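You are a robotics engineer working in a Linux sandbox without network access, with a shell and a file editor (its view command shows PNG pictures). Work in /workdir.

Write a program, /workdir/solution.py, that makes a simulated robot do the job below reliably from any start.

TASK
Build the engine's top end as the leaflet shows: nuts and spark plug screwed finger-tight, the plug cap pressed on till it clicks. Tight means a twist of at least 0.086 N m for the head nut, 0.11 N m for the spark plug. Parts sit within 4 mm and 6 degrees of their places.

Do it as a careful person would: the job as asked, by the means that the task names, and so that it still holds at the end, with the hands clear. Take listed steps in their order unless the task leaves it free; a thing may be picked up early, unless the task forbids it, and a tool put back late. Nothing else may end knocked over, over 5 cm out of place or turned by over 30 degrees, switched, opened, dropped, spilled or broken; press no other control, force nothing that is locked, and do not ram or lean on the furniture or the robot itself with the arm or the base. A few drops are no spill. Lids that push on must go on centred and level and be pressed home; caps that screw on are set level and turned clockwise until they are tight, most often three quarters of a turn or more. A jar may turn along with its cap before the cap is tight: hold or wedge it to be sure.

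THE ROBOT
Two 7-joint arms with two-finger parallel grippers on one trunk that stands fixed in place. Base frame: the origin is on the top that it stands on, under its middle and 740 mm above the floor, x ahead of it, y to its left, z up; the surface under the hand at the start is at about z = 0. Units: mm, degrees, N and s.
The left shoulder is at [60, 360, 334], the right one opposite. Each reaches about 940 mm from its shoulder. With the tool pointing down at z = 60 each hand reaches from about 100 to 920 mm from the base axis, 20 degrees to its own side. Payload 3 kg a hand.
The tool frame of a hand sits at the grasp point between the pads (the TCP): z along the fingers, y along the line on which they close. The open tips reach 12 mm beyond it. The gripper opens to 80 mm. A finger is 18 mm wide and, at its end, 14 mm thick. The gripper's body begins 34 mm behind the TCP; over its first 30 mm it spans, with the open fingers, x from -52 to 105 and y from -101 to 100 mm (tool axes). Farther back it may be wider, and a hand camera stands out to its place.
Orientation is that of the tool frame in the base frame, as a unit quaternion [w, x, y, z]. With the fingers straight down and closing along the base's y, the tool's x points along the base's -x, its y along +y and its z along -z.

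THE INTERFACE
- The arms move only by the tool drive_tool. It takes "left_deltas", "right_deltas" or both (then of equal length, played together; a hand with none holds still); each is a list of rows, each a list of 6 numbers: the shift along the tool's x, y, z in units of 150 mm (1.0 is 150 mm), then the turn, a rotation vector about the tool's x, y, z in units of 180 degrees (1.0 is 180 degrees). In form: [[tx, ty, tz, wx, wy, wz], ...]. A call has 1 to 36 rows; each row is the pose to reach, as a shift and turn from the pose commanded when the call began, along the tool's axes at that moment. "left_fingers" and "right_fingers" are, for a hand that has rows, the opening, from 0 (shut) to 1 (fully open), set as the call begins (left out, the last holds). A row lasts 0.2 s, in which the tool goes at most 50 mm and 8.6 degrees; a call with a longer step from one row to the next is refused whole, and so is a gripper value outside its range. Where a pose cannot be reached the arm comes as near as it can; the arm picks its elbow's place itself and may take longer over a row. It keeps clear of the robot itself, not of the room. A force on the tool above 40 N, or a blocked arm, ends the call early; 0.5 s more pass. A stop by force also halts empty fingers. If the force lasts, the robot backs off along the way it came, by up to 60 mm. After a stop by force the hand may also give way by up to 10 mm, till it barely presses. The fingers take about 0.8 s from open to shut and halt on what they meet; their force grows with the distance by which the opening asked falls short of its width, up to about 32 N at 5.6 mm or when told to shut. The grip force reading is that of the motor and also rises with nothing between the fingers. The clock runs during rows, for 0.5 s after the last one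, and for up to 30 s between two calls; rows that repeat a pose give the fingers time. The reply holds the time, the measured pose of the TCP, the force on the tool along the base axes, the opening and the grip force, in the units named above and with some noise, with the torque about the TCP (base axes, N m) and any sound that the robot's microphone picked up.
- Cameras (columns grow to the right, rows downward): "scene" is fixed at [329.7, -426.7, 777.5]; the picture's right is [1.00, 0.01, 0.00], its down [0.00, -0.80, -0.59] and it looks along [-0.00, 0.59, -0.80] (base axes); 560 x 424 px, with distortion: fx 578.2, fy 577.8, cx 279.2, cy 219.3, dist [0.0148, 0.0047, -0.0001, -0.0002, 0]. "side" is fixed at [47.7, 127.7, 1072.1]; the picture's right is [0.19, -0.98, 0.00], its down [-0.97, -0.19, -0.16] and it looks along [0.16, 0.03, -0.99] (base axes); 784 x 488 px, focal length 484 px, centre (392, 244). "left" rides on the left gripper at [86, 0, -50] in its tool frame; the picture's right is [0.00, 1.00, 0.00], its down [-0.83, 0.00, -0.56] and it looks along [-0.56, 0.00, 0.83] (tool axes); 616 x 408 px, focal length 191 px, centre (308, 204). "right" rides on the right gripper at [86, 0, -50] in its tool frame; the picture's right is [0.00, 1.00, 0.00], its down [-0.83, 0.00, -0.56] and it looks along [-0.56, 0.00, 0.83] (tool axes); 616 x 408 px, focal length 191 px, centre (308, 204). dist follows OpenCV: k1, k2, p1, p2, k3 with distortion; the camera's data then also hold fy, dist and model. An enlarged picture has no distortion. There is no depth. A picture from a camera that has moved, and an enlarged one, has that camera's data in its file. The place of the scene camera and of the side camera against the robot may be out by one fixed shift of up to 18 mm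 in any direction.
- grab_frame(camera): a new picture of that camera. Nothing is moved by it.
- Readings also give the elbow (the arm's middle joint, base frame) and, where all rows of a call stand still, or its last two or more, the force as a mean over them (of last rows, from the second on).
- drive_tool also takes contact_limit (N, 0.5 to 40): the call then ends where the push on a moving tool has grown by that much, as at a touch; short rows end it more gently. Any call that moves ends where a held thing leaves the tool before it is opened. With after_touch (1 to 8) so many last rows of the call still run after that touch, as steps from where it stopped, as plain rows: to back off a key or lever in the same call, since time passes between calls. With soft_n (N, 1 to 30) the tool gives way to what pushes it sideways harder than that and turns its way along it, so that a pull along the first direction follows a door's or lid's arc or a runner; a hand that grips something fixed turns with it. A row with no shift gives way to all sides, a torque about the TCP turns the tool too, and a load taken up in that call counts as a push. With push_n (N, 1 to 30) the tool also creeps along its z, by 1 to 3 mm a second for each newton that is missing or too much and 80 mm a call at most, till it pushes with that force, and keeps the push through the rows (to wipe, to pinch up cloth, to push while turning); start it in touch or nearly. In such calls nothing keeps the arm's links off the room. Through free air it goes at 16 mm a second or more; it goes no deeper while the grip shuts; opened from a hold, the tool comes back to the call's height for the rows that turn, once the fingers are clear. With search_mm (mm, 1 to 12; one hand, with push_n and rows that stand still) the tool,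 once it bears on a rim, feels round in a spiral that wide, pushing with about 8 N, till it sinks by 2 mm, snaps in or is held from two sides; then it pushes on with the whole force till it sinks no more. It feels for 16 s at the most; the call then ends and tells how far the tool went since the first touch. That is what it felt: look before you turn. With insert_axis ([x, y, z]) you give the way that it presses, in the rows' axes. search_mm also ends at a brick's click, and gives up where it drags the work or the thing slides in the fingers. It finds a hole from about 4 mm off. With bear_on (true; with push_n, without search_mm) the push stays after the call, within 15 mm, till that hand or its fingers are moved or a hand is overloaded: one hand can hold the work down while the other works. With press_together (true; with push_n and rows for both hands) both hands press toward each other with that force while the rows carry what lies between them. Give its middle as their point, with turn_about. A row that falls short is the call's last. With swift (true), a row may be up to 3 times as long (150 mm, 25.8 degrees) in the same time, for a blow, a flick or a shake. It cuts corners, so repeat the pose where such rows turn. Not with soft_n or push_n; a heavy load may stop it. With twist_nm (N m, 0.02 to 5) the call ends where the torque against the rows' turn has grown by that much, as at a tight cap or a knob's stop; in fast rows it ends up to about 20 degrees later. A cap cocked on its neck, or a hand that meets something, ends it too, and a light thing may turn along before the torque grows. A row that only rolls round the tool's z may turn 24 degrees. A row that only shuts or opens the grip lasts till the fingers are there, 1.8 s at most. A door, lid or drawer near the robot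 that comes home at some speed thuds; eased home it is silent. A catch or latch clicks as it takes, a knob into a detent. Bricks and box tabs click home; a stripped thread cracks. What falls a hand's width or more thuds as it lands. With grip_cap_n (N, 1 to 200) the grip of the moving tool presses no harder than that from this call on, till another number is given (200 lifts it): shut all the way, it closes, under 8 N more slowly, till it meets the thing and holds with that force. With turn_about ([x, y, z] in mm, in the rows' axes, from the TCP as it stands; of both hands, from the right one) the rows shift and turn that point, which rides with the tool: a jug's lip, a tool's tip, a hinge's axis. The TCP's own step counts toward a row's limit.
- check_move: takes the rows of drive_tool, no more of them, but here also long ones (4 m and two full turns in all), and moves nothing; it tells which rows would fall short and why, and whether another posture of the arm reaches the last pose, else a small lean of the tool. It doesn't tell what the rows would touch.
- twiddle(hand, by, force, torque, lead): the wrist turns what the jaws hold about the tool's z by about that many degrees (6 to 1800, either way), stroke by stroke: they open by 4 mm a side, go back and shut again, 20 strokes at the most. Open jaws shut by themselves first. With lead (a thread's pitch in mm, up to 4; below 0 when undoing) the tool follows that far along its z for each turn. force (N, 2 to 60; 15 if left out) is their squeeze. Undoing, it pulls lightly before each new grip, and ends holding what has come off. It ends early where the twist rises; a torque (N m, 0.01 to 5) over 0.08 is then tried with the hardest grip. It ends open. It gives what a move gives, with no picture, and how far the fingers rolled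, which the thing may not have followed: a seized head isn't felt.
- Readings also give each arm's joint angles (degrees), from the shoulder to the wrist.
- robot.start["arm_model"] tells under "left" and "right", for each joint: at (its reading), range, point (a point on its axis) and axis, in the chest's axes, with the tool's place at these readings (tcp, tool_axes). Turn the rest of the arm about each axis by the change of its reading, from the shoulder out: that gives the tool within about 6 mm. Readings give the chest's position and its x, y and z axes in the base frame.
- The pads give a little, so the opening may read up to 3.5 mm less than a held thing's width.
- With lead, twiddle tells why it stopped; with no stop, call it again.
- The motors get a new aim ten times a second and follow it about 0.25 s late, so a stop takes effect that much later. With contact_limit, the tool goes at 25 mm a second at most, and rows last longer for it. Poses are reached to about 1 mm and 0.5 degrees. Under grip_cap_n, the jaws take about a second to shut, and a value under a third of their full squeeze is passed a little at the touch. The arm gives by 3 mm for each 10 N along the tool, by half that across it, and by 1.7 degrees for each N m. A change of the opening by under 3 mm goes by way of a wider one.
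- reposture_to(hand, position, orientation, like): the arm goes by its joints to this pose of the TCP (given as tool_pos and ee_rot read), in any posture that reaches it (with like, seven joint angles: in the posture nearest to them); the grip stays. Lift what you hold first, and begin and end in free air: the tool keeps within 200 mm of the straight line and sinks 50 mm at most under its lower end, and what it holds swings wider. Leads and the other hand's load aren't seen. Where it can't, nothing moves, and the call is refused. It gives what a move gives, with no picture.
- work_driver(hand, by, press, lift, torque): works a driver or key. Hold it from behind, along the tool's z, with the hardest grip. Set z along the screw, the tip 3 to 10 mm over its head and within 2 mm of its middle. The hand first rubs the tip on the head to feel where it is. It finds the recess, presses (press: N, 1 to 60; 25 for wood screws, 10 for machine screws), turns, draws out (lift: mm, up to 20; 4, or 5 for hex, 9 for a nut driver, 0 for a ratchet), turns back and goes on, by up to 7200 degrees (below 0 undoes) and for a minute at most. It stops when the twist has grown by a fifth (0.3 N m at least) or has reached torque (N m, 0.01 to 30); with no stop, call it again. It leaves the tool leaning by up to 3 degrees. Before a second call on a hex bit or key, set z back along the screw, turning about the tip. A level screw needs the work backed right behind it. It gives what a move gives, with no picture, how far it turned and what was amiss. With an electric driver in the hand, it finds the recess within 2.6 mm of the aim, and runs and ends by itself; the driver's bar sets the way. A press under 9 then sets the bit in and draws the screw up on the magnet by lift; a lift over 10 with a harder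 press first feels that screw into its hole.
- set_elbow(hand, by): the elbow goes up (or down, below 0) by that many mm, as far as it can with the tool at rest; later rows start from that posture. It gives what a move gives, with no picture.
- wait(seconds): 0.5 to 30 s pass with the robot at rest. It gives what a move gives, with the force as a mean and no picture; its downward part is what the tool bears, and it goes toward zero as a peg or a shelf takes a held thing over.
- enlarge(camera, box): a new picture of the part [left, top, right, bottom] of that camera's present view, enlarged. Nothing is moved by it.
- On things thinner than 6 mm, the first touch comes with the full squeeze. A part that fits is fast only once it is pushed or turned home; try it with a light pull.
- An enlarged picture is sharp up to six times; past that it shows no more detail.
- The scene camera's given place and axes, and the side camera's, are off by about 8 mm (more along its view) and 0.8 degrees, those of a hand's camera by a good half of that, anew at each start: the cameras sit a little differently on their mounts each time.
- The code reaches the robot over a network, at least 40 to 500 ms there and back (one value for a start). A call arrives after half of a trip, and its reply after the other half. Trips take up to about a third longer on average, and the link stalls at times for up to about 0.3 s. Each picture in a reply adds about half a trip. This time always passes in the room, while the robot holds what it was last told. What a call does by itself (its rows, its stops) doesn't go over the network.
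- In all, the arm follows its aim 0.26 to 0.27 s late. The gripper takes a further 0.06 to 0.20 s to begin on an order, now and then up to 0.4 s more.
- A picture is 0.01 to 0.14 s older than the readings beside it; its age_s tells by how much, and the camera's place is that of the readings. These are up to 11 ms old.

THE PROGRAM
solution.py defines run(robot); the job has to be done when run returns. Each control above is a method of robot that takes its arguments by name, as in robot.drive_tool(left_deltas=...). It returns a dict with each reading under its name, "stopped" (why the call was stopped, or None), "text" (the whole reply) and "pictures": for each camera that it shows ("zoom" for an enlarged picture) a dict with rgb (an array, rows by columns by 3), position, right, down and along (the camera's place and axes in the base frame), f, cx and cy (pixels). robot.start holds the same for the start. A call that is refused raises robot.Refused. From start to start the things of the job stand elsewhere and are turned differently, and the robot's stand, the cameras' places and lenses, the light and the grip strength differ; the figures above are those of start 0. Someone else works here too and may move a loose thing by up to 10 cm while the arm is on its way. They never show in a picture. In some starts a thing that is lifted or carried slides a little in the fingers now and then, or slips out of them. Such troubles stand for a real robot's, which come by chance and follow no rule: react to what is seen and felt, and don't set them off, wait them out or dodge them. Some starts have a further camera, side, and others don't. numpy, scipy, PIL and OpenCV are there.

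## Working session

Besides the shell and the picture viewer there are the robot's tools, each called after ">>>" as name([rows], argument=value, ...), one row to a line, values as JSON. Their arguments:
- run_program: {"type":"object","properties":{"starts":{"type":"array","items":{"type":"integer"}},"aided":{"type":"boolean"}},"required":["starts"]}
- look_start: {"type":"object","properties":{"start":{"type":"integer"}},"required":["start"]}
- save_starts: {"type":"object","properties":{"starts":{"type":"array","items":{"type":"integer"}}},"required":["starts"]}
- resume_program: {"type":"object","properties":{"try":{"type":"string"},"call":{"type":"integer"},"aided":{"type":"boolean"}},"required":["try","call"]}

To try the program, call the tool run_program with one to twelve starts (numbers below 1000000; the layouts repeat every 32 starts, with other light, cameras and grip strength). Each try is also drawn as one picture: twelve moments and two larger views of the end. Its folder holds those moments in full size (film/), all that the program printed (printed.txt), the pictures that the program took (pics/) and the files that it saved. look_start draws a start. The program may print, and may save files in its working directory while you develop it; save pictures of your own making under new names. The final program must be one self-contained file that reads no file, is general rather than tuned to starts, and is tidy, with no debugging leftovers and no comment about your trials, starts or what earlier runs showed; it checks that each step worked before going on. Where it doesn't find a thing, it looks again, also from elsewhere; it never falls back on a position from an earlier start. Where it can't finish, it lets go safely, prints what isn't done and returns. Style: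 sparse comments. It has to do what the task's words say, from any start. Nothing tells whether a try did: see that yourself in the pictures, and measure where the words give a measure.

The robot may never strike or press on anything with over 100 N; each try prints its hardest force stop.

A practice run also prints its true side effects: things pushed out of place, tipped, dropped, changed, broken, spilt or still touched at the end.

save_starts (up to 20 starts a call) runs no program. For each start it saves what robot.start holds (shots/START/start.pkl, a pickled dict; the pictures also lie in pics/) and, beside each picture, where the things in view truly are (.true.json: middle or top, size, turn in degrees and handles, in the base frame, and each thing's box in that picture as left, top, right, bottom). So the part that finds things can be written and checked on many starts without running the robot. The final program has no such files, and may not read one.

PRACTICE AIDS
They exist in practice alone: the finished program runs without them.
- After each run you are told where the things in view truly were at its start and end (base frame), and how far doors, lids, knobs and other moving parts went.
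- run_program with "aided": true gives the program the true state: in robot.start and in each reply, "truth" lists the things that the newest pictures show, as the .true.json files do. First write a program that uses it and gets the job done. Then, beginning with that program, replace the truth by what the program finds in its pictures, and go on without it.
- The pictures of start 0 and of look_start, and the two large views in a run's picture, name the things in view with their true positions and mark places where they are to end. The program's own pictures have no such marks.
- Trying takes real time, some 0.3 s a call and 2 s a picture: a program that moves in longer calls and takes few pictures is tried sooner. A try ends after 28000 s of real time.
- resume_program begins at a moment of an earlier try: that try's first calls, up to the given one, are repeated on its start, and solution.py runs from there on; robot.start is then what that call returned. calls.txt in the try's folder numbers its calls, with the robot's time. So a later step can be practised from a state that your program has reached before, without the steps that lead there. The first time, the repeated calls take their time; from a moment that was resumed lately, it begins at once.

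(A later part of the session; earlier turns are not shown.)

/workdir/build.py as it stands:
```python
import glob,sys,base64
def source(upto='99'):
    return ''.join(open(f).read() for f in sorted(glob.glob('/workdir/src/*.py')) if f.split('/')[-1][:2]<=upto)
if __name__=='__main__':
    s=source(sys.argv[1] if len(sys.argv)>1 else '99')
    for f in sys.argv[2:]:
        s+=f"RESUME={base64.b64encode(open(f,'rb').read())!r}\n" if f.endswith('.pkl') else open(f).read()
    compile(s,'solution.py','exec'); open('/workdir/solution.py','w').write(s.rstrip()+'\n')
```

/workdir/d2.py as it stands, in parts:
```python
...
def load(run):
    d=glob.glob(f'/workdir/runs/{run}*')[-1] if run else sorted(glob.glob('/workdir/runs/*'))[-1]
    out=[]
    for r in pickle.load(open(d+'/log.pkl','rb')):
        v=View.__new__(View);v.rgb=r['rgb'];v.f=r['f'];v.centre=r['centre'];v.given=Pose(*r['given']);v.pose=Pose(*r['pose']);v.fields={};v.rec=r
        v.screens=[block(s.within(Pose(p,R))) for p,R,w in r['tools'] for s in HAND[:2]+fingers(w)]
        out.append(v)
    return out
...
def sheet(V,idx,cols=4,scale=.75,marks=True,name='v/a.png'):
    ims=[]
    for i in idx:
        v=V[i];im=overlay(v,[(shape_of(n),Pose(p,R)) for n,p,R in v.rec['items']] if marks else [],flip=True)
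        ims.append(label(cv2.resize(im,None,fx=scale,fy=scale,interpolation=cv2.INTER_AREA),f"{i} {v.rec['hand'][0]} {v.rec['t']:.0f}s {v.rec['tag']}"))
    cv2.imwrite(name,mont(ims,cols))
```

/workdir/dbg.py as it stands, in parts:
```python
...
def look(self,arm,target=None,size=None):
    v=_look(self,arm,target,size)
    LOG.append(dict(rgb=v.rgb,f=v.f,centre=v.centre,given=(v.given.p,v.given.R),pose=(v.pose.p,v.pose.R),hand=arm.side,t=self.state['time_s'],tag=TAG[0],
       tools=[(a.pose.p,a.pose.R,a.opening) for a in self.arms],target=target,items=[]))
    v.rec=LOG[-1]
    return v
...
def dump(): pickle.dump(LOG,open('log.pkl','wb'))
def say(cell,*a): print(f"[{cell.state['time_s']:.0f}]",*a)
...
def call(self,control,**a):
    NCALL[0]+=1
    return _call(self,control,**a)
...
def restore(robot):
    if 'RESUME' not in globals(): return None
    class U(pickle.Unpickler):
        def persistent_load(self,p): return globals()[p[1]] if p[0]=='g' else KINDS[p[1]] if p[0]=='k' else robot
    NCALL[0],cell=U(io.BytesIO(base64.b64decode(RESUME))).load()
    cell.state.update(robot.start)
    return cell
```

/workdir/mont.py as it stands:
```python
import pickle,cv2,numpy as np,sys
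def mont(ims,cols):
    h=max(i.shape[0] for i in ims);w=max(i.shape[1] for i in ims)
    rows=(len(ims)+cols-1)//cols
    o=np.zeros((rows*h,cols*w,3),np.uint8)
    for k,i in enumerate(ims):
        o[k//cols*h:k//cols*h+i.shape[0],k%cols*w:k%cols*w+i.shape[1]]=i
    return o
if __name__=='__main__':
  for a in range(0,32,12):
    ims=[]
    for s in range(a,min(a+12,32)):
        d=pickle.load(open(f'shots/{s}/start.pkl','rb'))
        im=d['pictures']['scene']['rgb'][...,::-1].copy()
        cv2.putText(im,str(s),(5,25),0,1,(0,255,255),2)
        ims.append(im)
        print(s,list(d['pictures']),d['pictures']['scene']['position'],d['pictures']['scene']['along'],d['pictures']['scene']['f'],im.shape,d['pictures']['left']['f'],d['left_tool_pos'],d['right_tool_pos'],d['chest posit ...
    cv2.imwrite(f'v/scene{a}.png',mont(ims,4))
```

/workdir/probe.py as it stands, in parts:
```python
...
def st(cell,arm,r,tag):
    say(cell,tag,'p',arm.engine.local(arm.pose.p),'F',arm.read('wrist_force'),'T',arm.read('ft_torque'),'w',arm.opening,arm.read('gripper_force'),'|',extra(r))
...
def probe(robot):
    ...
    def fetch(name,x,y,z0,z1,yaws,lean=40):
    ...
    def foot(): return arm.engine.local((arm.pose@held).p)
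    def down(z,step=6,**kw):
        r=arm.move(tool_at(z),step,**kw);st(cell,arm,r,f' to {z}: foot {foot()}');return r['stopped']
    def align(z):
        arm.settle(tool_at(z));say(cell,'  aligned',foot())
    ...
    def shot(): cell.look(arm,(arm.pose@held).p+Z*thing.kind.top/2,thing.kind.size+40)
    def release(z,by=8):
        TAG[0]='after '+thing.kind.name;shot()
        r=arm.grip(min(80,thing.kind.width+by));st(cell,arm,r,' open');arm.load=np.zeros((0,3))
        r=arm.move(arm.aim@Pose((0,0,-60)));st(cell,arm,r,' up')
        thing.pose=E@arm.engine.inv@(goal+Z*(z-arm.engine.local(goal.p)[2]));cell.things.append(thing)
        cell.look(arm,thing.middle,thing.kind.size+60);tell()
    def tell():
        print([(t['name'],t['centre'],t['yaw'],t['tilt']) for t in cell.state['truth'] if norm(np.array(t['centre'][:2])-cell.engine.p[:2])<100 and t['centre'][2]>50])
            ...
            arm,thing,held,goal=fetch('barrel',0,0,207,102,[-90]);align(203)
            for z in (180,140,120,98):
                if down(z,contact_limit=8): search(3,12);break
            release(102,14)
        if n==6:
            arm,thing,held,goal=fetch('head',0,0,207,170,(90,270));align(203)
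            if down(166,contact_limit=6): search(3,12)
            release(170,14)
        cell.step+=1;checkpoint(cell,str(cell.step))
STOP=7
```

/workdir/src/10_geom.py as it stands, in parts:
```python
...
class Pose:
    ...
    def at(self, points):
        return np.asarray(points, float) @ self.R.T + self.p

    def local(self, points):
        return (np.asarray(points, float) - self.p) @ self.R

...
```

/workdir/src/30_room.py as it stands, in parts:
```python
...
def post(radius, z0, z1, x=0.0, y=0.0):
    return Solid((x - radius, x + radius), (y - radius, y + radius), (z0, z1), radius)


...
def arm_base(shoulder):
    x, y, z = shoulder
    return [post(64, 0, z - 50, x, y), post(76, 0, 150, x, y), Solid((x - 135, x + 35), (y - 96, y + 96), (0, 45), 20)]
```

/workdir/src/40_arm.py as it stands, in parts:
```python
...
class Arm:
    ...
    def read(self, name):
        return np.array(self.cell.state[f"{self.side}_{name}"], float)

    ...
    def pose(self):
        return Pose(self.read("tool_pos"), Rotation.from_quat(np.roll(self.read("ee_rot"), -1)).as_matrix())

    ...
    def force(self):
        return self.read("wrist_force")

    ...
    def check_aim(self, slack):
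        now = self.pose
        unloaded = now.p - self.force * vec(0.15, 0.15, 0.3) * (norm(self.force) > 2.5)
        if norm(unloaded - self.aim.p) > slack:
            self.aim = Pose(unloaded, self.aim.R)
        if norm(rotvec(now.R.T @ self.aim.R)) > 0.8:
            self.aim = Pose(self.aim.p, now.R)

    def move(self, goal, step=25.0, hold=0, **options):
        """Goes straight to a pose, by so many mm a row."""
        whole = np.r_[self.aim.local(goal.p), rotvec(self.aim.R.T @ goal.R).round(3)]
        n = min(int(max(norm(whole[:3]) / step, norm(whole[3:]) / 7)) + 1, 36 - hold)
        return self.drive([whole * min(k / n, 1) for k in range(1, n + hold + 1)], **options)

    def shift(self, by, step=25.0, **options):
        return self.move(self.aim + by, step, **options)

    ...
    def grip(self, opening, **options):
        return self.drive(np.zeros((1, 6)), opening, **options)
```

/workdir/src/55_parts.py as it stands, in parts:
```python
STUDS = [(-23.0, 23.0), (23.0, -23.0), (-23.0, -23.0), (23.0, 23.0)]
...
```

View /workdir/v/a.png

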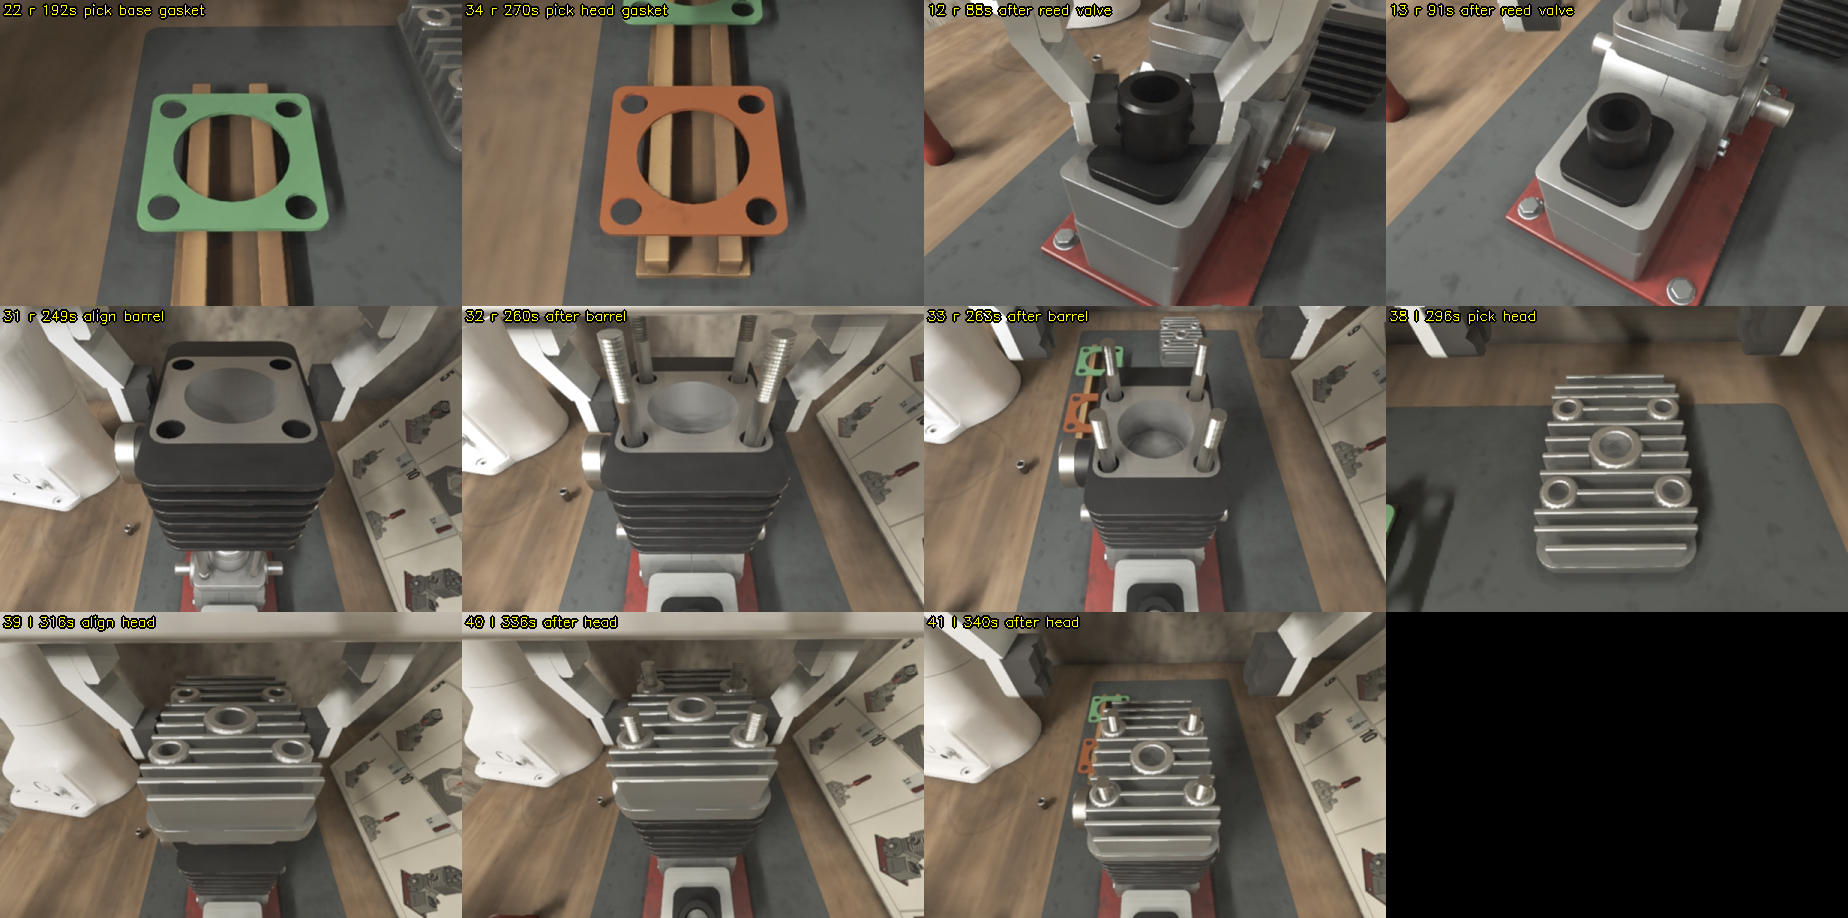

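```bash
cd /workdir && python3 - <<'E'
s=open('src/30_room.py').read()
s=s.replace("post(76, 0, 150, x, y)","post(96, 0, 158, x, y)")
open('src/30_room.py','w').write(s)
s=open('probe.py').read()
s=s.replace('''        cell.step+=1;checkpoint''','''        if n in (7,8):
            for a in cell.arms: a.base=arm_base(a.shoulder)
            arm,thing,held,goal=fetch('nut',*STUDS[n-7],207,196,range(0,360,30),0);align(203)
            down(190,contact_limit=4);shot();tell()
            if n==8:
                r=arm.grip(22);st(cell,arm,r,' open');cell.call('wait',seconds=1);shot();tell()
            for by in (180,360,720,1800,1800):
                r=cell.call('twiddle',hand=arm.side,by=by,lead=1.25,torque=0.11,force=15);arm.check_aim(0);st(cell,arm,r,f' twiddle {by}');shot();tell()
                if 'twist' in r['text']: break
            release(190)
        if n==9:
            arm,thing,held,goal=fetch('spark plug',0,0,207,180,range(0,360,30),0);align(193)
            down(175,contact_limit=4);shot();tell()
            for by in (180,360,720,1800,1800):
                r=cell.call('twiddle',hand=arm.side,by=by,lead=1.25,torque=0.14,force=15);arm.check_aim(0);st(cell,arm,r,f' twiddle {by}');shot();tell()
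                if 'twist' in r['text']: break
            release(178)
        if n==10:
            arm,thing,held,goal=fetch('plug cap',0,0,258,215,range(0,360,30),0);align(254)
            down(200,contact_limit=4);shot();tell()
            for i in range(8):
                r=arm.shift(Z*-1.5,hold=2);st(cell,arm,r,f' press {foot()}');tell()
                if arm.force[2]>30 or 'click' in r['text']: break
            release(215)
        cell.step+=1;checkpoint''').replace('STOP=7','STOP=11')
open('probe.py','w').write(s)
E
python3 build.py 89 dbg.py runs/012_start26/ck_236_7.pkl probe.py
```

```text
(no output)
```

>>> resume_program(try="012_start26", call=236, aided=true)

```text
start 26: the program ran to its end; ended at 973 s after 137 calls; force stops 1, the hardest at 40 N; side effects: none; picture: runs/017_start26/film.png
truly, at the start (base frame, mm): hollow dowel middle [173.0, 226.0, 8.0], turned 127.0 degrees; hollow dowel middle [236.0, -177.0, 8.0], turned -12.0 degrees; base gasket middle [245.0, 400.0, 19.0], turned -90.0 degrees; head gasket middle [245.0, 300.0, 19.0], turned -90.0 degrees; cylinder barrel middle [365.0, 316.0, 33.0], turned -90.0 degrees; cylinder head middle [366.0, 458.0, 12.0], turned 90.0 degrees; reed valve middle [471.0, 164.0, 25.0], turned 177.0 degrees; head nut middle [315.0, -21.0, 9.0], turned 124.0 degrees; head nut middle [184.0, -43.0, 9.0], turned -13.0 degrees; head nut middle [284.0, -232.0, 9.0], turned 130.0 degrees; head nut middle [298.0, -157.0, 9.0], turned -93.0 degrees; spark plug middle [284.0, -94.0, 36.0], turned 36.0 degrees; plug cap middle [136.0, 69.0, 25.0], turned -23.0 degrees; top end leaflet middle [623.0, 181.0, 133.0], turned -89.0 degrees
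truly, at the end (base frame, mm): hollow dowel middle [173.0, 226.0, 8.0], turned 127.0 degrees; base gasket middle [245.0, 400.0, 19.0], turned -90.0 degrees; head gasket middle [245.0, 300.0, 19.0], turned -90.0 degrees; cylinder barrel middle [309.0, 155.0, 133.0], turned -90.0 degrees; cylinder head middle [320.0, 155.0, 178.0], turned 91.0 degrees; reed valve middle [320.0, 70.0, 79.0], turned -90.0 degrees; head nut middle [297.0, 178.0, 202.0], turned 2.0 degrees; head nut middle [343.0, 132.0, 202.0], turned 0.0 degrees; head nut middle [284.0, -232.0, 9.0], turned 130.0 degrees; head nut middle [298.0, -157.0, 9.0], turned -93.0 degrees; spark plug middle [320.0, 155.0, 214.0], turned 6.0 degrees; plug cap middle [320.0, 155.0, 238.0], turned 60.0 degrees; top end leaflet middle [623.0, 181.0, 133.0], turned -89.0 degrees
.0 | []
[('hollow dowel', [297.0, 132.0, 101.0], -112.0, 0), ('cylinder barrel', [309.0, 155.0, 133.0], -90.0, 0), ('cylinder head', [320.0, 155.0, 178.0], 91.0, 0), ('reed valve', [320.0, 70.0, 79.0], -90.0, 0), ('head nut', [297.0, 178.0, 202.0], 2.0, 0), ('head nut', [343.0, 132.0, 202.0], 0.0, 0), ('spark plug', [320.0, 155.0, 214.0], 6.0, 0), ('plug cap', [321.0, 155.0, 257.0], 60.0, 1)]
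[968]  press [  0.12   0.33 230.06] p [  0.52   0.34 271.35] F [-0.9  0.1  0. ] T [ 0.01 -0.02  0.02] w 19.2 38.6 | []
[('hollow dowel', [297.0, 132.0, 101.0], -112.0, 0), ('cylinder barrel', [309.0, 155.0, 133.0], -90.0, 0), ('cylinder head', [320.0, 155.0, 178.0], 91.0, 0), ('reed valve', [320.0, 70.0, 79.0], -90.0, 0), ('head nut', [297.0, 178.0, 202.0], 2.0, 0), ('head nut', [343.0, 132.0, 202.0], 0.0, 0), ('spark plug', [320.0, 155.0, 214.0], 6.0, 0), ('plug cap', [321.0, 155.0, 255.0], 60.0, 1)]
[969]  press [  0.4    0.54 228.66] p [  0.82   0.64 269.95] F [ 0.1 -0.1 -0.2] T [0.04 0.01 0.03] w 19.2 39.0 | []
[('hollow dowel', [297.0, 132.0, 101.0], -112.0, 0), ('cylinder barrel', [309.0, 155.0, 133.0], -90.0, 0), ('cylinder head', [320.0, 155.0, 178.0], 91.0, 0), ('reed valve', [320.0, 70.0, 79.0], -90.0, 0), ('head nut', [297.0, 178.0, 202.0], 2.0, 0), ('head nut', [343.0, 132.0, 202.0], 0.0, 0), ('spark plug', [320.0, 155.0, 214.0], 6.0, 0), ('plug cap', [321.0, 155.0, 254.0], 60.0, 1)]
[970]  press [  0.12   0.63 226.46] p [  0.52   0.64 267.75] F [-0.2 -0.3  0.5] T [0.   0.01 0.02] w 19.2 39.4 | []
[('hollow dowel', [297.0, 132.0, 101.0], -112.0, 0), ('cylinder barrel', [309.0, 155.0, 133.0], -90.0, 0), ('cylinder head', [320.0, 155.0, 178.0], 91.0, 0), ('reed valve', [320.0, 70.0, 79.0], -90.0, 0), ('head nut', [297.0, 178.0, 202.0], 2.0, 0), ('head nut', [343.0, 132.0, 202.0], 0.0, 0), ('spark plug', [320.0, 155.0, 214.0], 6.0, 0), ('plug cap', [321.0, 155.0, 252.0], 60.0, 1)]
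[972]  open p [  0.52   0.54 267.75] F [0.2 0.1 0.3] T [ 0.   -0.03 -0.03] w 26.1 0.0 | []
[973]  up p [  1.12   0.14 327.75] F [-0.1  1.   0.7] T [-0.01 -0.04  0.04] w 26.1 0.0 | []
[('hollow dowel', [297.0, 132.0, 101.0], -112.0, 0), ('cylinder barrel', [309.0, 155.0, 133.0], -90.0, 0), ('cylinder head', [320.0, 155.0, 178.0], 91.0, 0), ('reed valve', [320.0, 70.0, 79.0], -90.0, 0), ('head nut', [297.0, 178.0, 202.0], 2.0, 0), ('head nut', [343.0, 132.0, 202.0], 0.0, 0), ('spark plug', [320.0, 155.0, 214.0], 6.0, 0), ('plug cap', [320.0, 155.0, 238.0], 60.0, 0)]
checkpoint 373 11
```

```bash
cd /workdir; cut -c1-520 runs/017*/printed.txt | sed "s/('hollow dowel[^)]*), //; s/('cylinder barrel[^)]*), //;s/, ('reed valve[^)]*)//"; python3 - <<'E'
from d2 import *
V=load('017');print(len(V));sheet(V,range(len(V)),6,.5)
E
```

```text
[352] nut right 0 seen [ 0.37  0.21 -0.03  0.   -0.   -0.64]
[356]  at [ 0.33 -0.11 -0.07]
[357]  grip p [  -5.53 -175.74   17.05] F [ 0.  -0.4  0.4] T [ 0.02 -0.04 -0.04] w 12.4 38.9 | []
[359]  lifted p [  -5.13 -175.44   66.65] F [ 0.3 -0.5 -0.5] T [-0.01  0.    0.02] w 12.4 39.1 | []
[359] [-0.3  -0.19  0.33]
[369]   reg [0.05 0.33 0.04] 0.14184522330438104
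[369]   inhand [-1.47 -0.92 -0.13  0.32  1.4   1.61] [0.62]
[370]   aligned [-23.27  23.29 203.08]
[371]  to 190: foot [-23.    22.69 199.08] p [-24.74  23.29 215.95] F [ 1.  -0.4  0.6] T [-0.05  0.02 -0.03] w 12.4 39.2 | ["stopped in row 3 (right hand): the force on the tool changed by as much as was asked; the commanded pose now lies on the row's line, as far along as the tool got"]
[('cylinder head', [319.0, 156.0, 178.0], 90.0, 0), ('head nut', [297.0, 178.0, 208.0], 2.0, 0)]
[387]  twiddle 180 p [-23.64  23.09 215.65] F [ 0.1  0.3 -0.5] T [-0.01  0.01 -0.01] w 21.9 0.1 | ['fingers rolled: 180.0', 'strokes: 2']
[('cylinder head', [319.0, 156.0, 178.0], 90.0, 0), ('head nut', [297.0, 178.0, 208.0], -178.0, 0)]
[416]  twiddle 360 p [-24.64  23.39 214.45] F [-0.3  1.3  0.3] T [0.   0.01 0.02] w 21.9 0.0 | ['fingers rolled: 360.0', 'strokes: 3']
[('cylinder head', [319.0, 156.0, 178.0], 90.0, 0), ('head nut', [297.0, 178.0, 207.0], -179.0, 0)]
[468]  twiddle 720 p [-23.64  23.19 211.65] F [-0.8  0.   0.1] T [-0.01  0.01 -0.01] w 21.9 0.1 | ['fingers rolled: 720.0', 'strokes: 5']
[('cylinder head', [319.0, 156.0, 178.0], 90.0, 0), ('head nut', [297.0, 178.0, 205.0], -179.0, 0)]
[543]  twiddle 1800 p [-23.74  23.49 208.85] F [ 0.1 -0.3 -0.2] T [-0.02  0.01  0.  ] w 21.6 0.1 | ['fingers rolled: 880.0', 'strokes: 8', 'stopped: the twist at the wrist rose to the torque asked for']
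[('cylinder head', [319.0, 156.0, 178.0], 90.0, 0), ('head nut', [297.0, 178.0, 202.0], 2.0, 0)]
[544]  open p [-23.74  23.49 208.85] F [-0.2  0.2  0.4] T [ 0.03 -0.01  0.01] w 21.6 0.0 | []
[546]  up p [-25.14  22.9  269.75] F [ 0.   0.1 -0.9] T [-0.01  0.01  0.01] w 21.6 0.1 | []
[('cylinder head', [319.0, 156.0, 178.0], 90.0, 0), ('head nut', [297.0, 178.0, 202.0], 2.0, 0)]
checkpoint 268 8
[553] nut right 0 seen [ 0.69 -0.31 -0.01  0.   -0.   -0.25]
[559]  at [ 0.11 -0.09  0.71]
[560]  grip p [-136.28 -198.09   17.55] F [-0.6  0.3  1.4] T [0.01 0.   0.02] w 12.4 38.6 | []
[562]  lifted p [-137.18 -198.58   67.05] F [-0.6  0.1 -0.1] T [-0.01 -0.02  0.  ] w 12.4 39.6 | []
[562] [-0.29 -0.23 -0.05]
[569]   reg [-0.03 -0.23 -0.03] 0.19453528317918908
[569]   inhand [-0.16 -0.54 -0.19 -0.04  1.2  -0.32] [0.57]
[572]   aligned [ 22.72 -23.02 202.53]
[574]  to 190: foot [ 22.92 -23.52 199.33] p [ 23.17 -23.1  216.65] F [ 0.   0.7 -0.2] T [-0.03  0.01 -0.01] w 12.4 38.6 | ["stopped in row 3 (right hand): the force on the tool changed by as much as was asked; the commanded pose now lies on the row's line, as far along as the tool got"]
[('cylinder head', [319.0, 156.0, 178.0], 90.0, 0), ('head nut', [297.0, 178.0, 202.0], 2.0, 0), ('head nut', [343.0, 132.0, 208.0], 0.0, 0)]
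[575]  open p [ 23.17 -23.1  216.65] F [ 0.1  0.2 -0.4] T [ 0.03 -0.02 -0.01] w 21.6 0.0 | []
[('cylinder head', [319.0, 156.0, 178.0], 90.0, 0), ('head nut', [297.0, 178.0, 202.0], 2.0, 0), ('head nut', [343.0, 132.0, 208.0], 0.0, 0)]
[593]  twiddle 180 p [ 22.37 -22.8  215.85] F [-0.2  0.   0. ] T [ 0.02 -0.03  0.01] w 21.7 0.0 | ['fingers rolled: 180.0', 'strokes: 2']
[('cylinder head', [319.0, 156.0, 178.0], 90.0, 0), ('head nut', [297.0, 178.0, 202.0], 2.0, 0), ('head nut', [343.0, 132.0, 208.0], 180.0, 0)]
[621]  twiddle 360 p [ 21.67 -22.9  214.35] F [ 0.  -0.7  0.9] T [ 0.02 -0.01 -0.01] w 21.7 0.0 | ['fingers rolled: 360.0', 'strokes: 3']
[('cylinder head', [319.0, 156.0, 178.0], 90.0, 0), ('head nut', [297.0, 178.0, 202.0], 2.0, 0), ('head nut', [343.0, 132.0, 207.0], 179.0, 0)]
[671]  twiddle 720 p [ 21.87 -23.1  211.55] F [ 0.2  0.  -0.6] T [ 0.03 -0.01 -0.01] w 21.8 0.1 | ['fingers rolled: 720.0', 'strokes: 5']
[('cylinder head', [319.0, 156.0, 178.0], 90.0, 0), ('head nut', [297.0, 178.0, 202.0], 2.0, 0), ('head nut', [343.0, 132.0, 205.0], 179.0, 0)]
[738]  twiddle 1800 p [ 22.17 -22.6  208.55] F [0.7 0.1 0. ] T [ 0.02  0.01 -0.02] w 21.8 0.1 | ['fingers rolled: 881.0', 'strokes: 7', 'stopped: the twist at the wrist rose to the torque asked for']
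[('cylinder head', [319.0, 156.0, 178.0], 90.0, 0), ('head nut', [297.0, 178.0, 202.0], 2.0, 0), ('head nut', [343.0, 132.0, 202.0], 0.0, 0)]
[740]  open p [ 22.17 -22.6  208.55] F [ 0.3 -0.2  0.5] T [ 0.   -0.01  0.04] w 21.8 0.1 | []
[741]  up p [ 22.17 -22.4  268.75] F [-0.7 -0.5  0.1] T [0.04 0.   0.  ] w 21.8 0.1 | []
[('cylinder head', [319.0, 156.0, 178.0], 90.0, 0), ('head nut', [297.0, 178.0, 202.0], 2.0, 0), ('head nut', [343.0, 132.0, 202.0], 0.0, 0)]
checkpoint 306 9
[750] spark plug right 0 seen [ 1.27  0.09 -0.03  0.   -0.    0.3 ]
[754]  at [-0.17 -0.29 -0.17]
[756]  grip p [ -36.28 -248.88   48.85] F [0.  1.  0.9] T [-0.01 -0.01  0.01] w 11.4 38.9 | []
[757]  lifted p [ -36.17 -247.78   98.85] F [ 0.6  0.1 -1. ] T [-0.03  0.    0.03] w 11.4 38.9 | []
[757] [-0.33 -0.08 -0.13]
[764]   reg [0.12 0.2  0.08] 0.10926949636451445
[764]   inhand [-0.85 -0.56  0.08 -0.17  0.41 -0.41] [0.37]
[766]   aligned [ -0.21   0.28 193.04]
[768]  to 175: foot [  0.49   0.47 183.64] p [ -0.58   0.85 232.55] F [-0.9  0.   0.2] T [0.04 0.07 0.  ] w 11.4 39.5 | ["stopped in row 4 (right hand): the force on the tool changed by as much as was asked; the commanded pose now lies on the row's line, as far along as the tool got"]
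[('cylinder head', [319.0, 156.0, 178.0], 90.0, 0), ('head nut', [297.0, 178.0, 202.0], 2.0, 0), ('head nut', [343.0, 132.0, 202.0], 0.0, 0), ('spark plug', [319.0, 156.0, 220.0], 0.0, 0)]
[783]  twiddle 180 p [ -1.59  -0.05 232.25] F [0.2 0.1 0.8] T [-0.03  0.    0.02] w 19.5 0.1 | ['fingers rolled: 180.0', 'strokes: 2']
[('cylinder head', [320.0, 155.0, 178.0], 88.0, 0), ('head nut', [297.0, 178.0, 202.0], 2.0, 0), ('head nut', [343.0, 132.0, 202.0], 0.0, 0), ('spark plug', [320.0, 155.0, 220.0], -179.0, 0)]
[810]  twiddle 360 p [ -1.08   0.05 231.05] F [ 0.2 -0.7 -0.4] T [ 0.03  0.   -0.03] w 19.6 0.0 | ['fingers rolled: 360.0', 'strokes: 3']
[('cylinder head', [320.0, 155.0, 178.0], 88.0, 0), ('head nut', [297.0, 178.0, 202.0], 2.0, 0), ('head nut', [343.0, 132.0, 202.0], 0.0, 0), ('spark plug', [320.0, 155.0, 218.0], -179.0, 0)]
[859]  twiddle 720 p [ -0.39  -0.05 228.95] F [-0.2 -0.2 -0.1] T [-0.02  0.03  0.02] w 19.5 0.2 | ['fingers rolled: 720.0', 'strokes: 5']
[('cylinder head', [320.0, 155.0, 178.0], 89.0, 0), ('head nut', [297.0, 178.0, 202.0], 2.0, 0), ('head nut', [343.0, 132.0, 202.0], 0.0, 0), ('spark plug', [320.0, 155.0, 216.0], -176.0, 0)]
[923]  twiddle 1800 p [ -1.08   0.55 226.75] F [ 0.3 -0.6 -1.2] T [ 0.02 -0.01 -0.01] w 20.5 0.1 | ['fingers rolled: 574.0', 'strokes: 7', 'stopped: the twist at the wrist rose to the torque asked for']
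[('cylinder head', [320.0, 155.0, 178.0], 91.0, 0), ('head nut', [297.0, 178.0, 202.0], 2.0, 0), ('head nut', [343.0, 132.0, 202.0], 0.0, 0), ('spark plug', [320.0, 155.0, 214.0], 6.0, 0)]
[924]  open p [ -1.08   0.55 226.75] F [ 0.6  0.  -0.2] T [ 0.   -0.05  0.01] w 20.5 0.0 | []
[926]  up p [ -0.78   2.65 286.25] F [-0.4 -0.6 -0.6] T [0.02 0.01 0.01] w 20.5 0.1 | []
[('cylinder head', [320.0, 155.0, 178.0], 91.0, 0), ('head nut', [297.0, 178.0, 202.0], 2.0, 0), ('head nut', [343.0, 132.0, 202.0], 0.0, 0), ('spark plug', [320.0, 155.0, 214.0], 6.0, 0)]
checkpoint 337 10
[938] plug cap right 0 seen [ 0.53 -0.27  0.05 -0.   -0.   -0.08]
[943]  at [-0.33 -0.13  0.55]
[944]  grip p [-184.85  -85.89   40.65] F [ 0.  -0.2  0.2] T [0.   0.01 0.  ] w 19.2 38.7 | []
[946]  lifted p [-185.35  -85.59   89.95] F [ 0.4 -0.2 -0.5] T [0.01 0.01 0.03] w 19.2 39.0 | []
[946] [ 0.17  0.07 -0.01]
[958]   reg [-0.02 -0.23 -0.04] 0.23942984505632978
[958]   inhand [-0.12  0.56  0.75  0.14  0.76  0.  ] [0.6]
[959]   aligned [  0.02   0.23 254.06]
[960]  to 200: foot [  0.7    0.24 238.76] p [  1.12   0.34 280.05] F [ 0.4 -1.   1. ] T [-0.02  0.04 -0.02] w 19.2 39.2 | ["stopped in row 4 (right hand): the force on the tool changed by as much as was asked; the commanded pose now lies on the row's line, as far along as the tool got"]
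[('cylinder head', [320.0, 155.0, 178.0], 91.0, 0), ('head nut', [297.0, 178.0, 202.0], 2.0, 0), ('head nut', [343.0, 132.0, 202.0], 0.0, 0), ('spark plug', [320.0, 155.0, 214.0], 6.0, 0), ('plug cap', [322.0, 155.0, 264.0], 60.0, 1)]
[962]  press [  0.4    0.04 237.16] p [  0.82   0.14 278.45] F [ 0.1 -0.1 -0.9] T [ 0.03  0.03 -0.03] w 19.2 39.3 | []
[('cylinder head', [320.0, 155.0, 178.0], 91.0, 0), ('head nut', [297.0, 178.0, 202.0], 2.0, 0), ('head nut', [343.0, 132.0, 202.0], 0.0, 0), ('spark plug', [320.0, 155.0, 214.0], 6.0, 0), ('plug cap', [321.0, 155.0, 262.0], 60.0, 1)]
[963]  press [  0.2    0.04 235.86] p [  0.62   0.14 277.15] F [-0.4 -0.2 -0.8] T [-0.03  0.    0.  ] w 19.2 39.1 | []
[('cylinder head', [320.0, 155.0, 178.0], 91.0, 0), ('head nut', [297.0, 178.0, 202.0], 2.0, 0), ('head nut', [343.0, 132.0, 202.0], 0.0, 0), ('spark plug', [320.0, 155.0, 214.0], 6.0, 0), ('plug cap', [321.0, 155.0, 261.0], 60.0, 1)]
[964]  press [  0.32   0.13 234.76] p [  0.72   0.14 276.05] F [ 0.7  0.5 -0.5] T [0.02 0.02 0.04] w 19.2 38.8 | []
[('cylinder head', [320.0, 155.0, 178.0], 91.0, 0), ('head nut', [297.0, 178.0, 202.0], 2.0, 0), ('head nut', [343.0, 132.0, 202.0], 0.0, 0), ('spark plug', [320.0, 155.0, 214.0], 6.0, 0), ('plug cap', [321.0, 155.0, 260.0], 60.0, 1)]
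[965]  press [  0.12   0.33 233.26] p [  0.52   0.34 274.55] F [0.5 0.  0.7] T [0.01 0.   0.01] w 19.2 39.3 | []
[('cylinder head', [320.0, 155.0, 178.0], 91.0, 0), ('head nut', [297.0, 178.0, 202.0], 2.0, 0), ('head nut', [343.0, 132.0, 202.0], 0.0, 0), ('spark plug', [320.0, 155.0, 214.0], 6.0, 0), ('plug cap', [321.0, 155.0, 258.0], 60.0, 1)]
[967]  press [  0.3    0.34 231.56] p [  0.72   0.44 272.85] F [ 0.1  0.2 -0.3] T [0.01 0.   0.01] w 19.2 39.0 | []
[('cylinder head', [320.0, 155.0, 178.0], 91.0, 0), ('head nut', [297.0, 178.0, 202.0], 2.0, 0), ('head nut', [343.0, 132.0, 202.0], 0.0, 0), ('spark plug', [320.0, 155.0, 214.0], 6.0, 0), ('plug cap', [321.0, 155.0, 257.0], 60.0, 1)]
[968]  press [  0.12   0.33 230.06] p [  0.52   0.34 271.35] F [-0.9  0.1  0. ] T [ 0.01 -0.02  0.02] w 19.2 38.6 | []
[('cylinder head', [320.0, 155.0, 178.0], 91.0, 0), ('head nut', [297.0, 178.0, 202.0], 2.0, 0), ('head nut', [343.0, 132.0, 202.0], 0.0, 0), ('spark plug', [320.0, 155.0, 214.0], 6.0, 0), ('plug cap', [321.0, 155.0, 255.0], 60.0, 1)]
[969]  press [  0.4    0.54 228.66] p [  0.82   0.64 269.95] F [ 0.1 -0.1 -0.2] T [0.04 0.01 0.03] w 19.2 39.0 | []
[('cylinder head', [320.0, 155.0, 178.0], 91.0, 0), ('head nut', [297.0, 178.0, 202.0], 2.0, 0), ('head nut', [343.0, 132.0, 202.0], 0.0, 0), ('spark plug', [320.0, 155.0, 214.0], 6.0, 0), ('plug cap', [321.0, 155.0, 254.0], 60.0, 1)]
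[970]  press [  0.12   0.63 226.46] p [  0.52   0.64 267.75] F [-0.2 -0.3  0.5] T [0.   0.01 0.02] w 19.2 39.4 | []
[('cylinder head', [320.0, 155.0, 178.0], 91.0, 0), ('head nut', [297.0, 178.0, 202.0], 2.0, 0), ('head nut', [343.0, 132.0, 202.0], 0.0, 0), ('spark plug', [320.0, 155.0, 214.0], 6.0, 0), ('plug cap', [321.0, 155.0, 252.0], 60.0, 1)]
[972]  open p [  0.52   0.54 267.75] F [0.2 0.1 0.3] T [ 0.   -0.03 -0.03] w 26.1 0.0 | []
[973]  up p [  1.12   0.14 327.75] F [-0.1  1.   0.7] T [-0.01 -0.04  0.04] w 26.1 0.0 | []
[('cylinder head', [320.0, 155.0, 178.0], 91.0, 0), ('head nut', [297.0, 178.0, 202.0], 2.0, 0), ('head nut', [343.0, 132.0, 202.0], 0.0, 0), ('spark plug', [320.0, 155.0, 214.0], 6.0, 0), ('plug cap', [320.0, 155.0, 238.0], 60.0, 0)]
checkpoint 373 11
33
```

View /workdir/v/a.png

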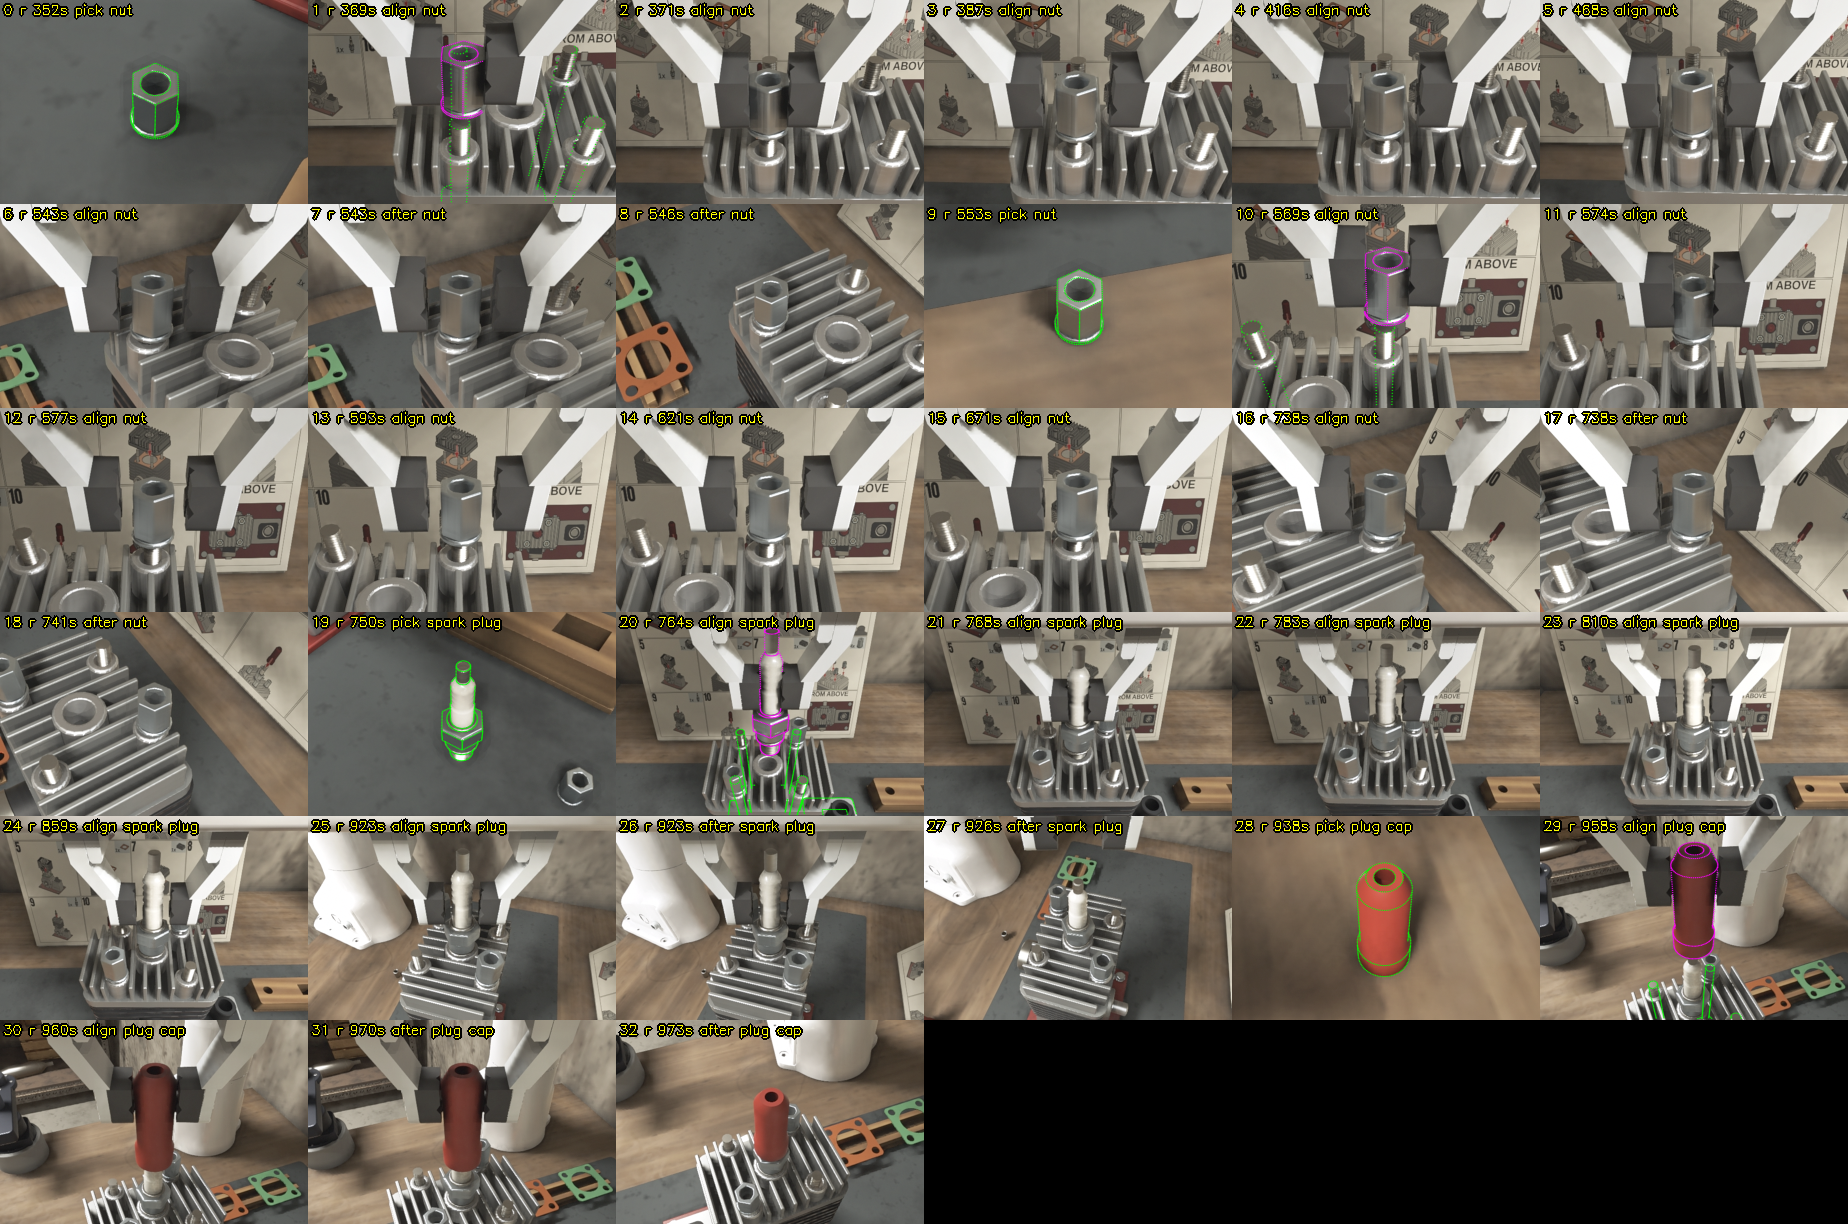

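```bash
cd /workdir && tail -8 runs/017*/calls.txt; ls runs/017*; cat > p2.py <<'E'
def extra(r): return [l[:200] for l in r['text'].split('\n') if not l.startswith(('left_','right_','chest','time_s','left joints','right joints','hardest','stops so'))]
def st(cell,arm,r,tag):
    say(cell,tag,'p',arm.engine.local(arm.pose.p),'F',arm.read('wrist_force'),'T',arm.read('ft_torque'),'w',arm.opening,arm.read('gripper_force'),'|',extra(r),[k for k in r if not k.startswith(('left','right','chest'))])
def run(robot):
    cell=restore(robot);L,arm=cell.arms
    cap=cell.things[-1]
    def tell():
        cell.look(arm,cell.engine.at((0,0,230)),110)
        print([(t['name'],t['centre'],t['yaw'],t['tilt']) for t in cell.state['truth'] if t['name']=='plug cap'])
    arm.grip(28);arm.move(Pose(arm.engine.at((0,0,213.5+40)),arm.aim.R));arm.grip(0);tell()
    for i in range(12):
        r=arm.shift(Z*-1.5,hold=2);st(cell,arm,r,'press')
        if arm.force[2]>32 or r['stopped']: break
    tell()
    arm.move(arm.pose)
    for i in range(3):
        r=arm.shift(Z*1,hold=2);st(cell,arm,r,'pull')
    arm.grip(28);arm.shift(Z*40);tell();dump()
E
python3 build.py 89 dbg.py runs/017_start26/ck_373_11.pkl p2.py
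```

```text
366 966.6 s drive_tool
367 967.9 s drive_tool
368 969.1 s drive_tool
369 970.4 s drive_tool
370 970.5 s enlarge
371 971.8 s drive_tool
372 973.0 s drive_tool
373 973.1 s enlarge
calls.txt
ck_268_8.pkl
ck_306_9.pkl
ck_337_10.pkl
ck_373_11.pkl
film
film.png
log.pkl
pics
printed.txt
solution.py
```

>>> resume_program(try="017_start26", call=373, aided=true)

```text
start 26: the program ran to its end; ended at 999 s after 24 calls; force stops 0; side effects: none; picture: runs/018_start26/film.png
truly, at the start (base frame, mm): hollow dowel middle [173.0, 226.0, 8.0], turned 127.0 degrees; hollow dowel middle [236.0, -177.0, 8.0], turned -12.0 degrees; base gasket middle [245.0, 400.0, 19.0], turned -90.0 degrees; head gasket middle [245.0, 300.0, 19.0], turned -90.0 degrees; cylinder barrel middle [365.0, 316.0, 33.0], turned -90.0 degrees; cylinder head middle [366.0, 458.0, 12.0], turned 90.0 degrees; reed valve middle [471.0, 164.0, 25.0], turned 177.0 degrees; head nut middle [315.0, -21.0, 9.0], turned 124.0 degrees; head nut middle [184.0, -43.0, 9.0], turned -13.0 degrees; head nut middle [284.0, -232.0, 9.0], turned 130.0 degrees; head nut middle [298.0, -157.0, 9.0], turned -93.0 degrees; spark plug middle [284.0, -94.0, 36.0], turned 36.0 degrees; plug cap middle [136.0, 69.0, 25.0], turned -23.0 degrees; top end leaflet middle [623.0, 181.0, 133.0], turned -89.0 degrees
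truly, at the end (base frame, mm): hollow dowel middle [173.0, 226.0, 8.0], turned 127.0 degrees; base gasket middle [245.0, 400.0, 19.0], turned -90.0 degrees; head gasket middle [245.0, 300.0, 19.0], turned -90.0 degrees; cylinder barrel middle [309.0, 155.0, 133.0], turned -90.0 degrees; cylinder head middle [320.0, 155.0, 178.0], turned 91.0 degrees; reed valve middle [320.0, 70.0, 79.0], turned -90.0 degrees; head nut middle [297.0, 178.0, 202.0], turned 2.0 degrees; head nut middle [343.0, 132.0, 202.0], turned 0.0 degrees; head nut middle [284.0, -232.0, 9.0], turned 130.0 degrees; head nut middle [298.0, -157.0, 9.0], turned -93.0 degrees; spark plug middle [320.0, 155.0, 214.0], turned 6.0 degrees; plug cap middle [320.0, 155.0, 237.0], turned 59.0 degrees; top end leaflet middle [623.0, 181.0, 133.0], turned -89.0 degrees
F [-0.6 -0.4  3.1] T [0.01 0.01 0.01] w 19.3 39.3 | [] ['stopped', 'text', 'time_s', 'stops so far', 'truth', 'pictures']
[980] press p [  0.32   0.55 253.15] F [-0.3 -0.4  6.3] T [-0.06  0.05  0.02] w 19.3 39.4 | [] ['stopped', 'text', 'time_s', 'stops so far', 'truth', 'pictures']
[981] press p [  0.22   0.75 253.15] F [ 1.7 -1.3  8.4] T [-0.08 -0.04  0.  ] w 19.3 38.7 | [] ['stopped', 'text', 'time_s', 'stops so far', 'truth', 'pictures']
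[982] press p [  0.42   0.45 252.25] F [-2.7 -3.4 10.7] T [-0.1   0.01  0.02] w 19.3 38.8 | ['heard: snap'] ['stopped', 'text', 'time_s', 'heard', 'stops so far', 'truth', 'pictures']
[983] press p [  0.42   0.45 252.25] F [-1.8 -3.9 13.9] T [-0.14  0.07  0.02] w 19.3 38.9 | [] ['stopped', 'text', 'time_s', 'stops so far', 'truth', 'pictures']
[984] press p [  0.32   0.45 252.25] F [-1.2 -4.9 17. ] T [-0.15  0.05  0.07] w 19.3 39.1 | [] ['stopped', 'text', 'time_s', 'stops so far', 'truth', 'pictures']
[986] press p [  0.32   0.45 252.25] F [-1.3 -5.7 19.3] T [-0.13  0.08  0.04] w 19.3 39.2 | [] ['stopped', 'text', 'time_s', 'stops so far', 'truth', 'pictures']
[987] press p [  0.42   0.45 252.25] F [-2.4 -7.4 22.6] T [-0.13  0.08  0.05] w 19.3 38.8 | [] ['stopped', 'text', 'time_s', 'stops so far', 'truth', 'pictures']
[988] press p [  0.42   0.45 252.15] F [-2.  -8.6 24.6] T [-0.14  0.14  0.05] w 19.3 39.0 | [] ['stopped', 'text', 'time_s', 'stops so far', 'truth', 'pictures']
[990] press p [  0.42   0.45 252.15] F [-2.5 -8.8 26.7] T [-0.17  0.14  0.13] w 19.3 39.5 | [] ['stopped', 'text', 'time_s', 'stops so far', 'truth', 'pictures']
[991] press p [  0.42   0.55 251.35] F [ -3.1 -10.   29.9] T [-0.12  0.08  0.12] w 19.3 39.0 | [] ['stopped', 'text', 'time_s', 'stops so far', 'truth', 'pictures']
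[992] press p [  0.42   0.55 251.05] F [ -6.9 -11.4  32.7] T [-0.16  0.12  0.13] w 19.3 39.4 | [] ['stopped', 'text', 'time_s', 'stops so far', 'truth', 'pictures']
[('plug cap', [320.0, 156.0, 237.0], 59.0, 0)]
[994] pull p [  0.22   0.25 251.05] F [1.  1.3 9. ] T [ 0.05 -0.01  0.03] w 19.3 38.6 | [] ['stopped', 'text', 'time_s', 'stops so far', 'truth', 'pictures']
[995] pull p [  0.22   0.25 251.05] F [0.9 0.9 8.3] T [-0.01 -0.02  0.02] w 19.3 38.9 | [] ['stopped', 'text', 'time_s', 'stops so far', 'truth', 'pictures']
[997] pull p [  0.22   0.05 251.05] F [0.9 1.6 5.8] T [ 0.04 -0.02 -0.02] w 19.3 39.2 | [] ['stopped', 'text', 'time_s', 'stops so far', 'truth', 'pictures']
[('plug cap', [320.0, 155.0, 237.0], 59.0, 0)]
```

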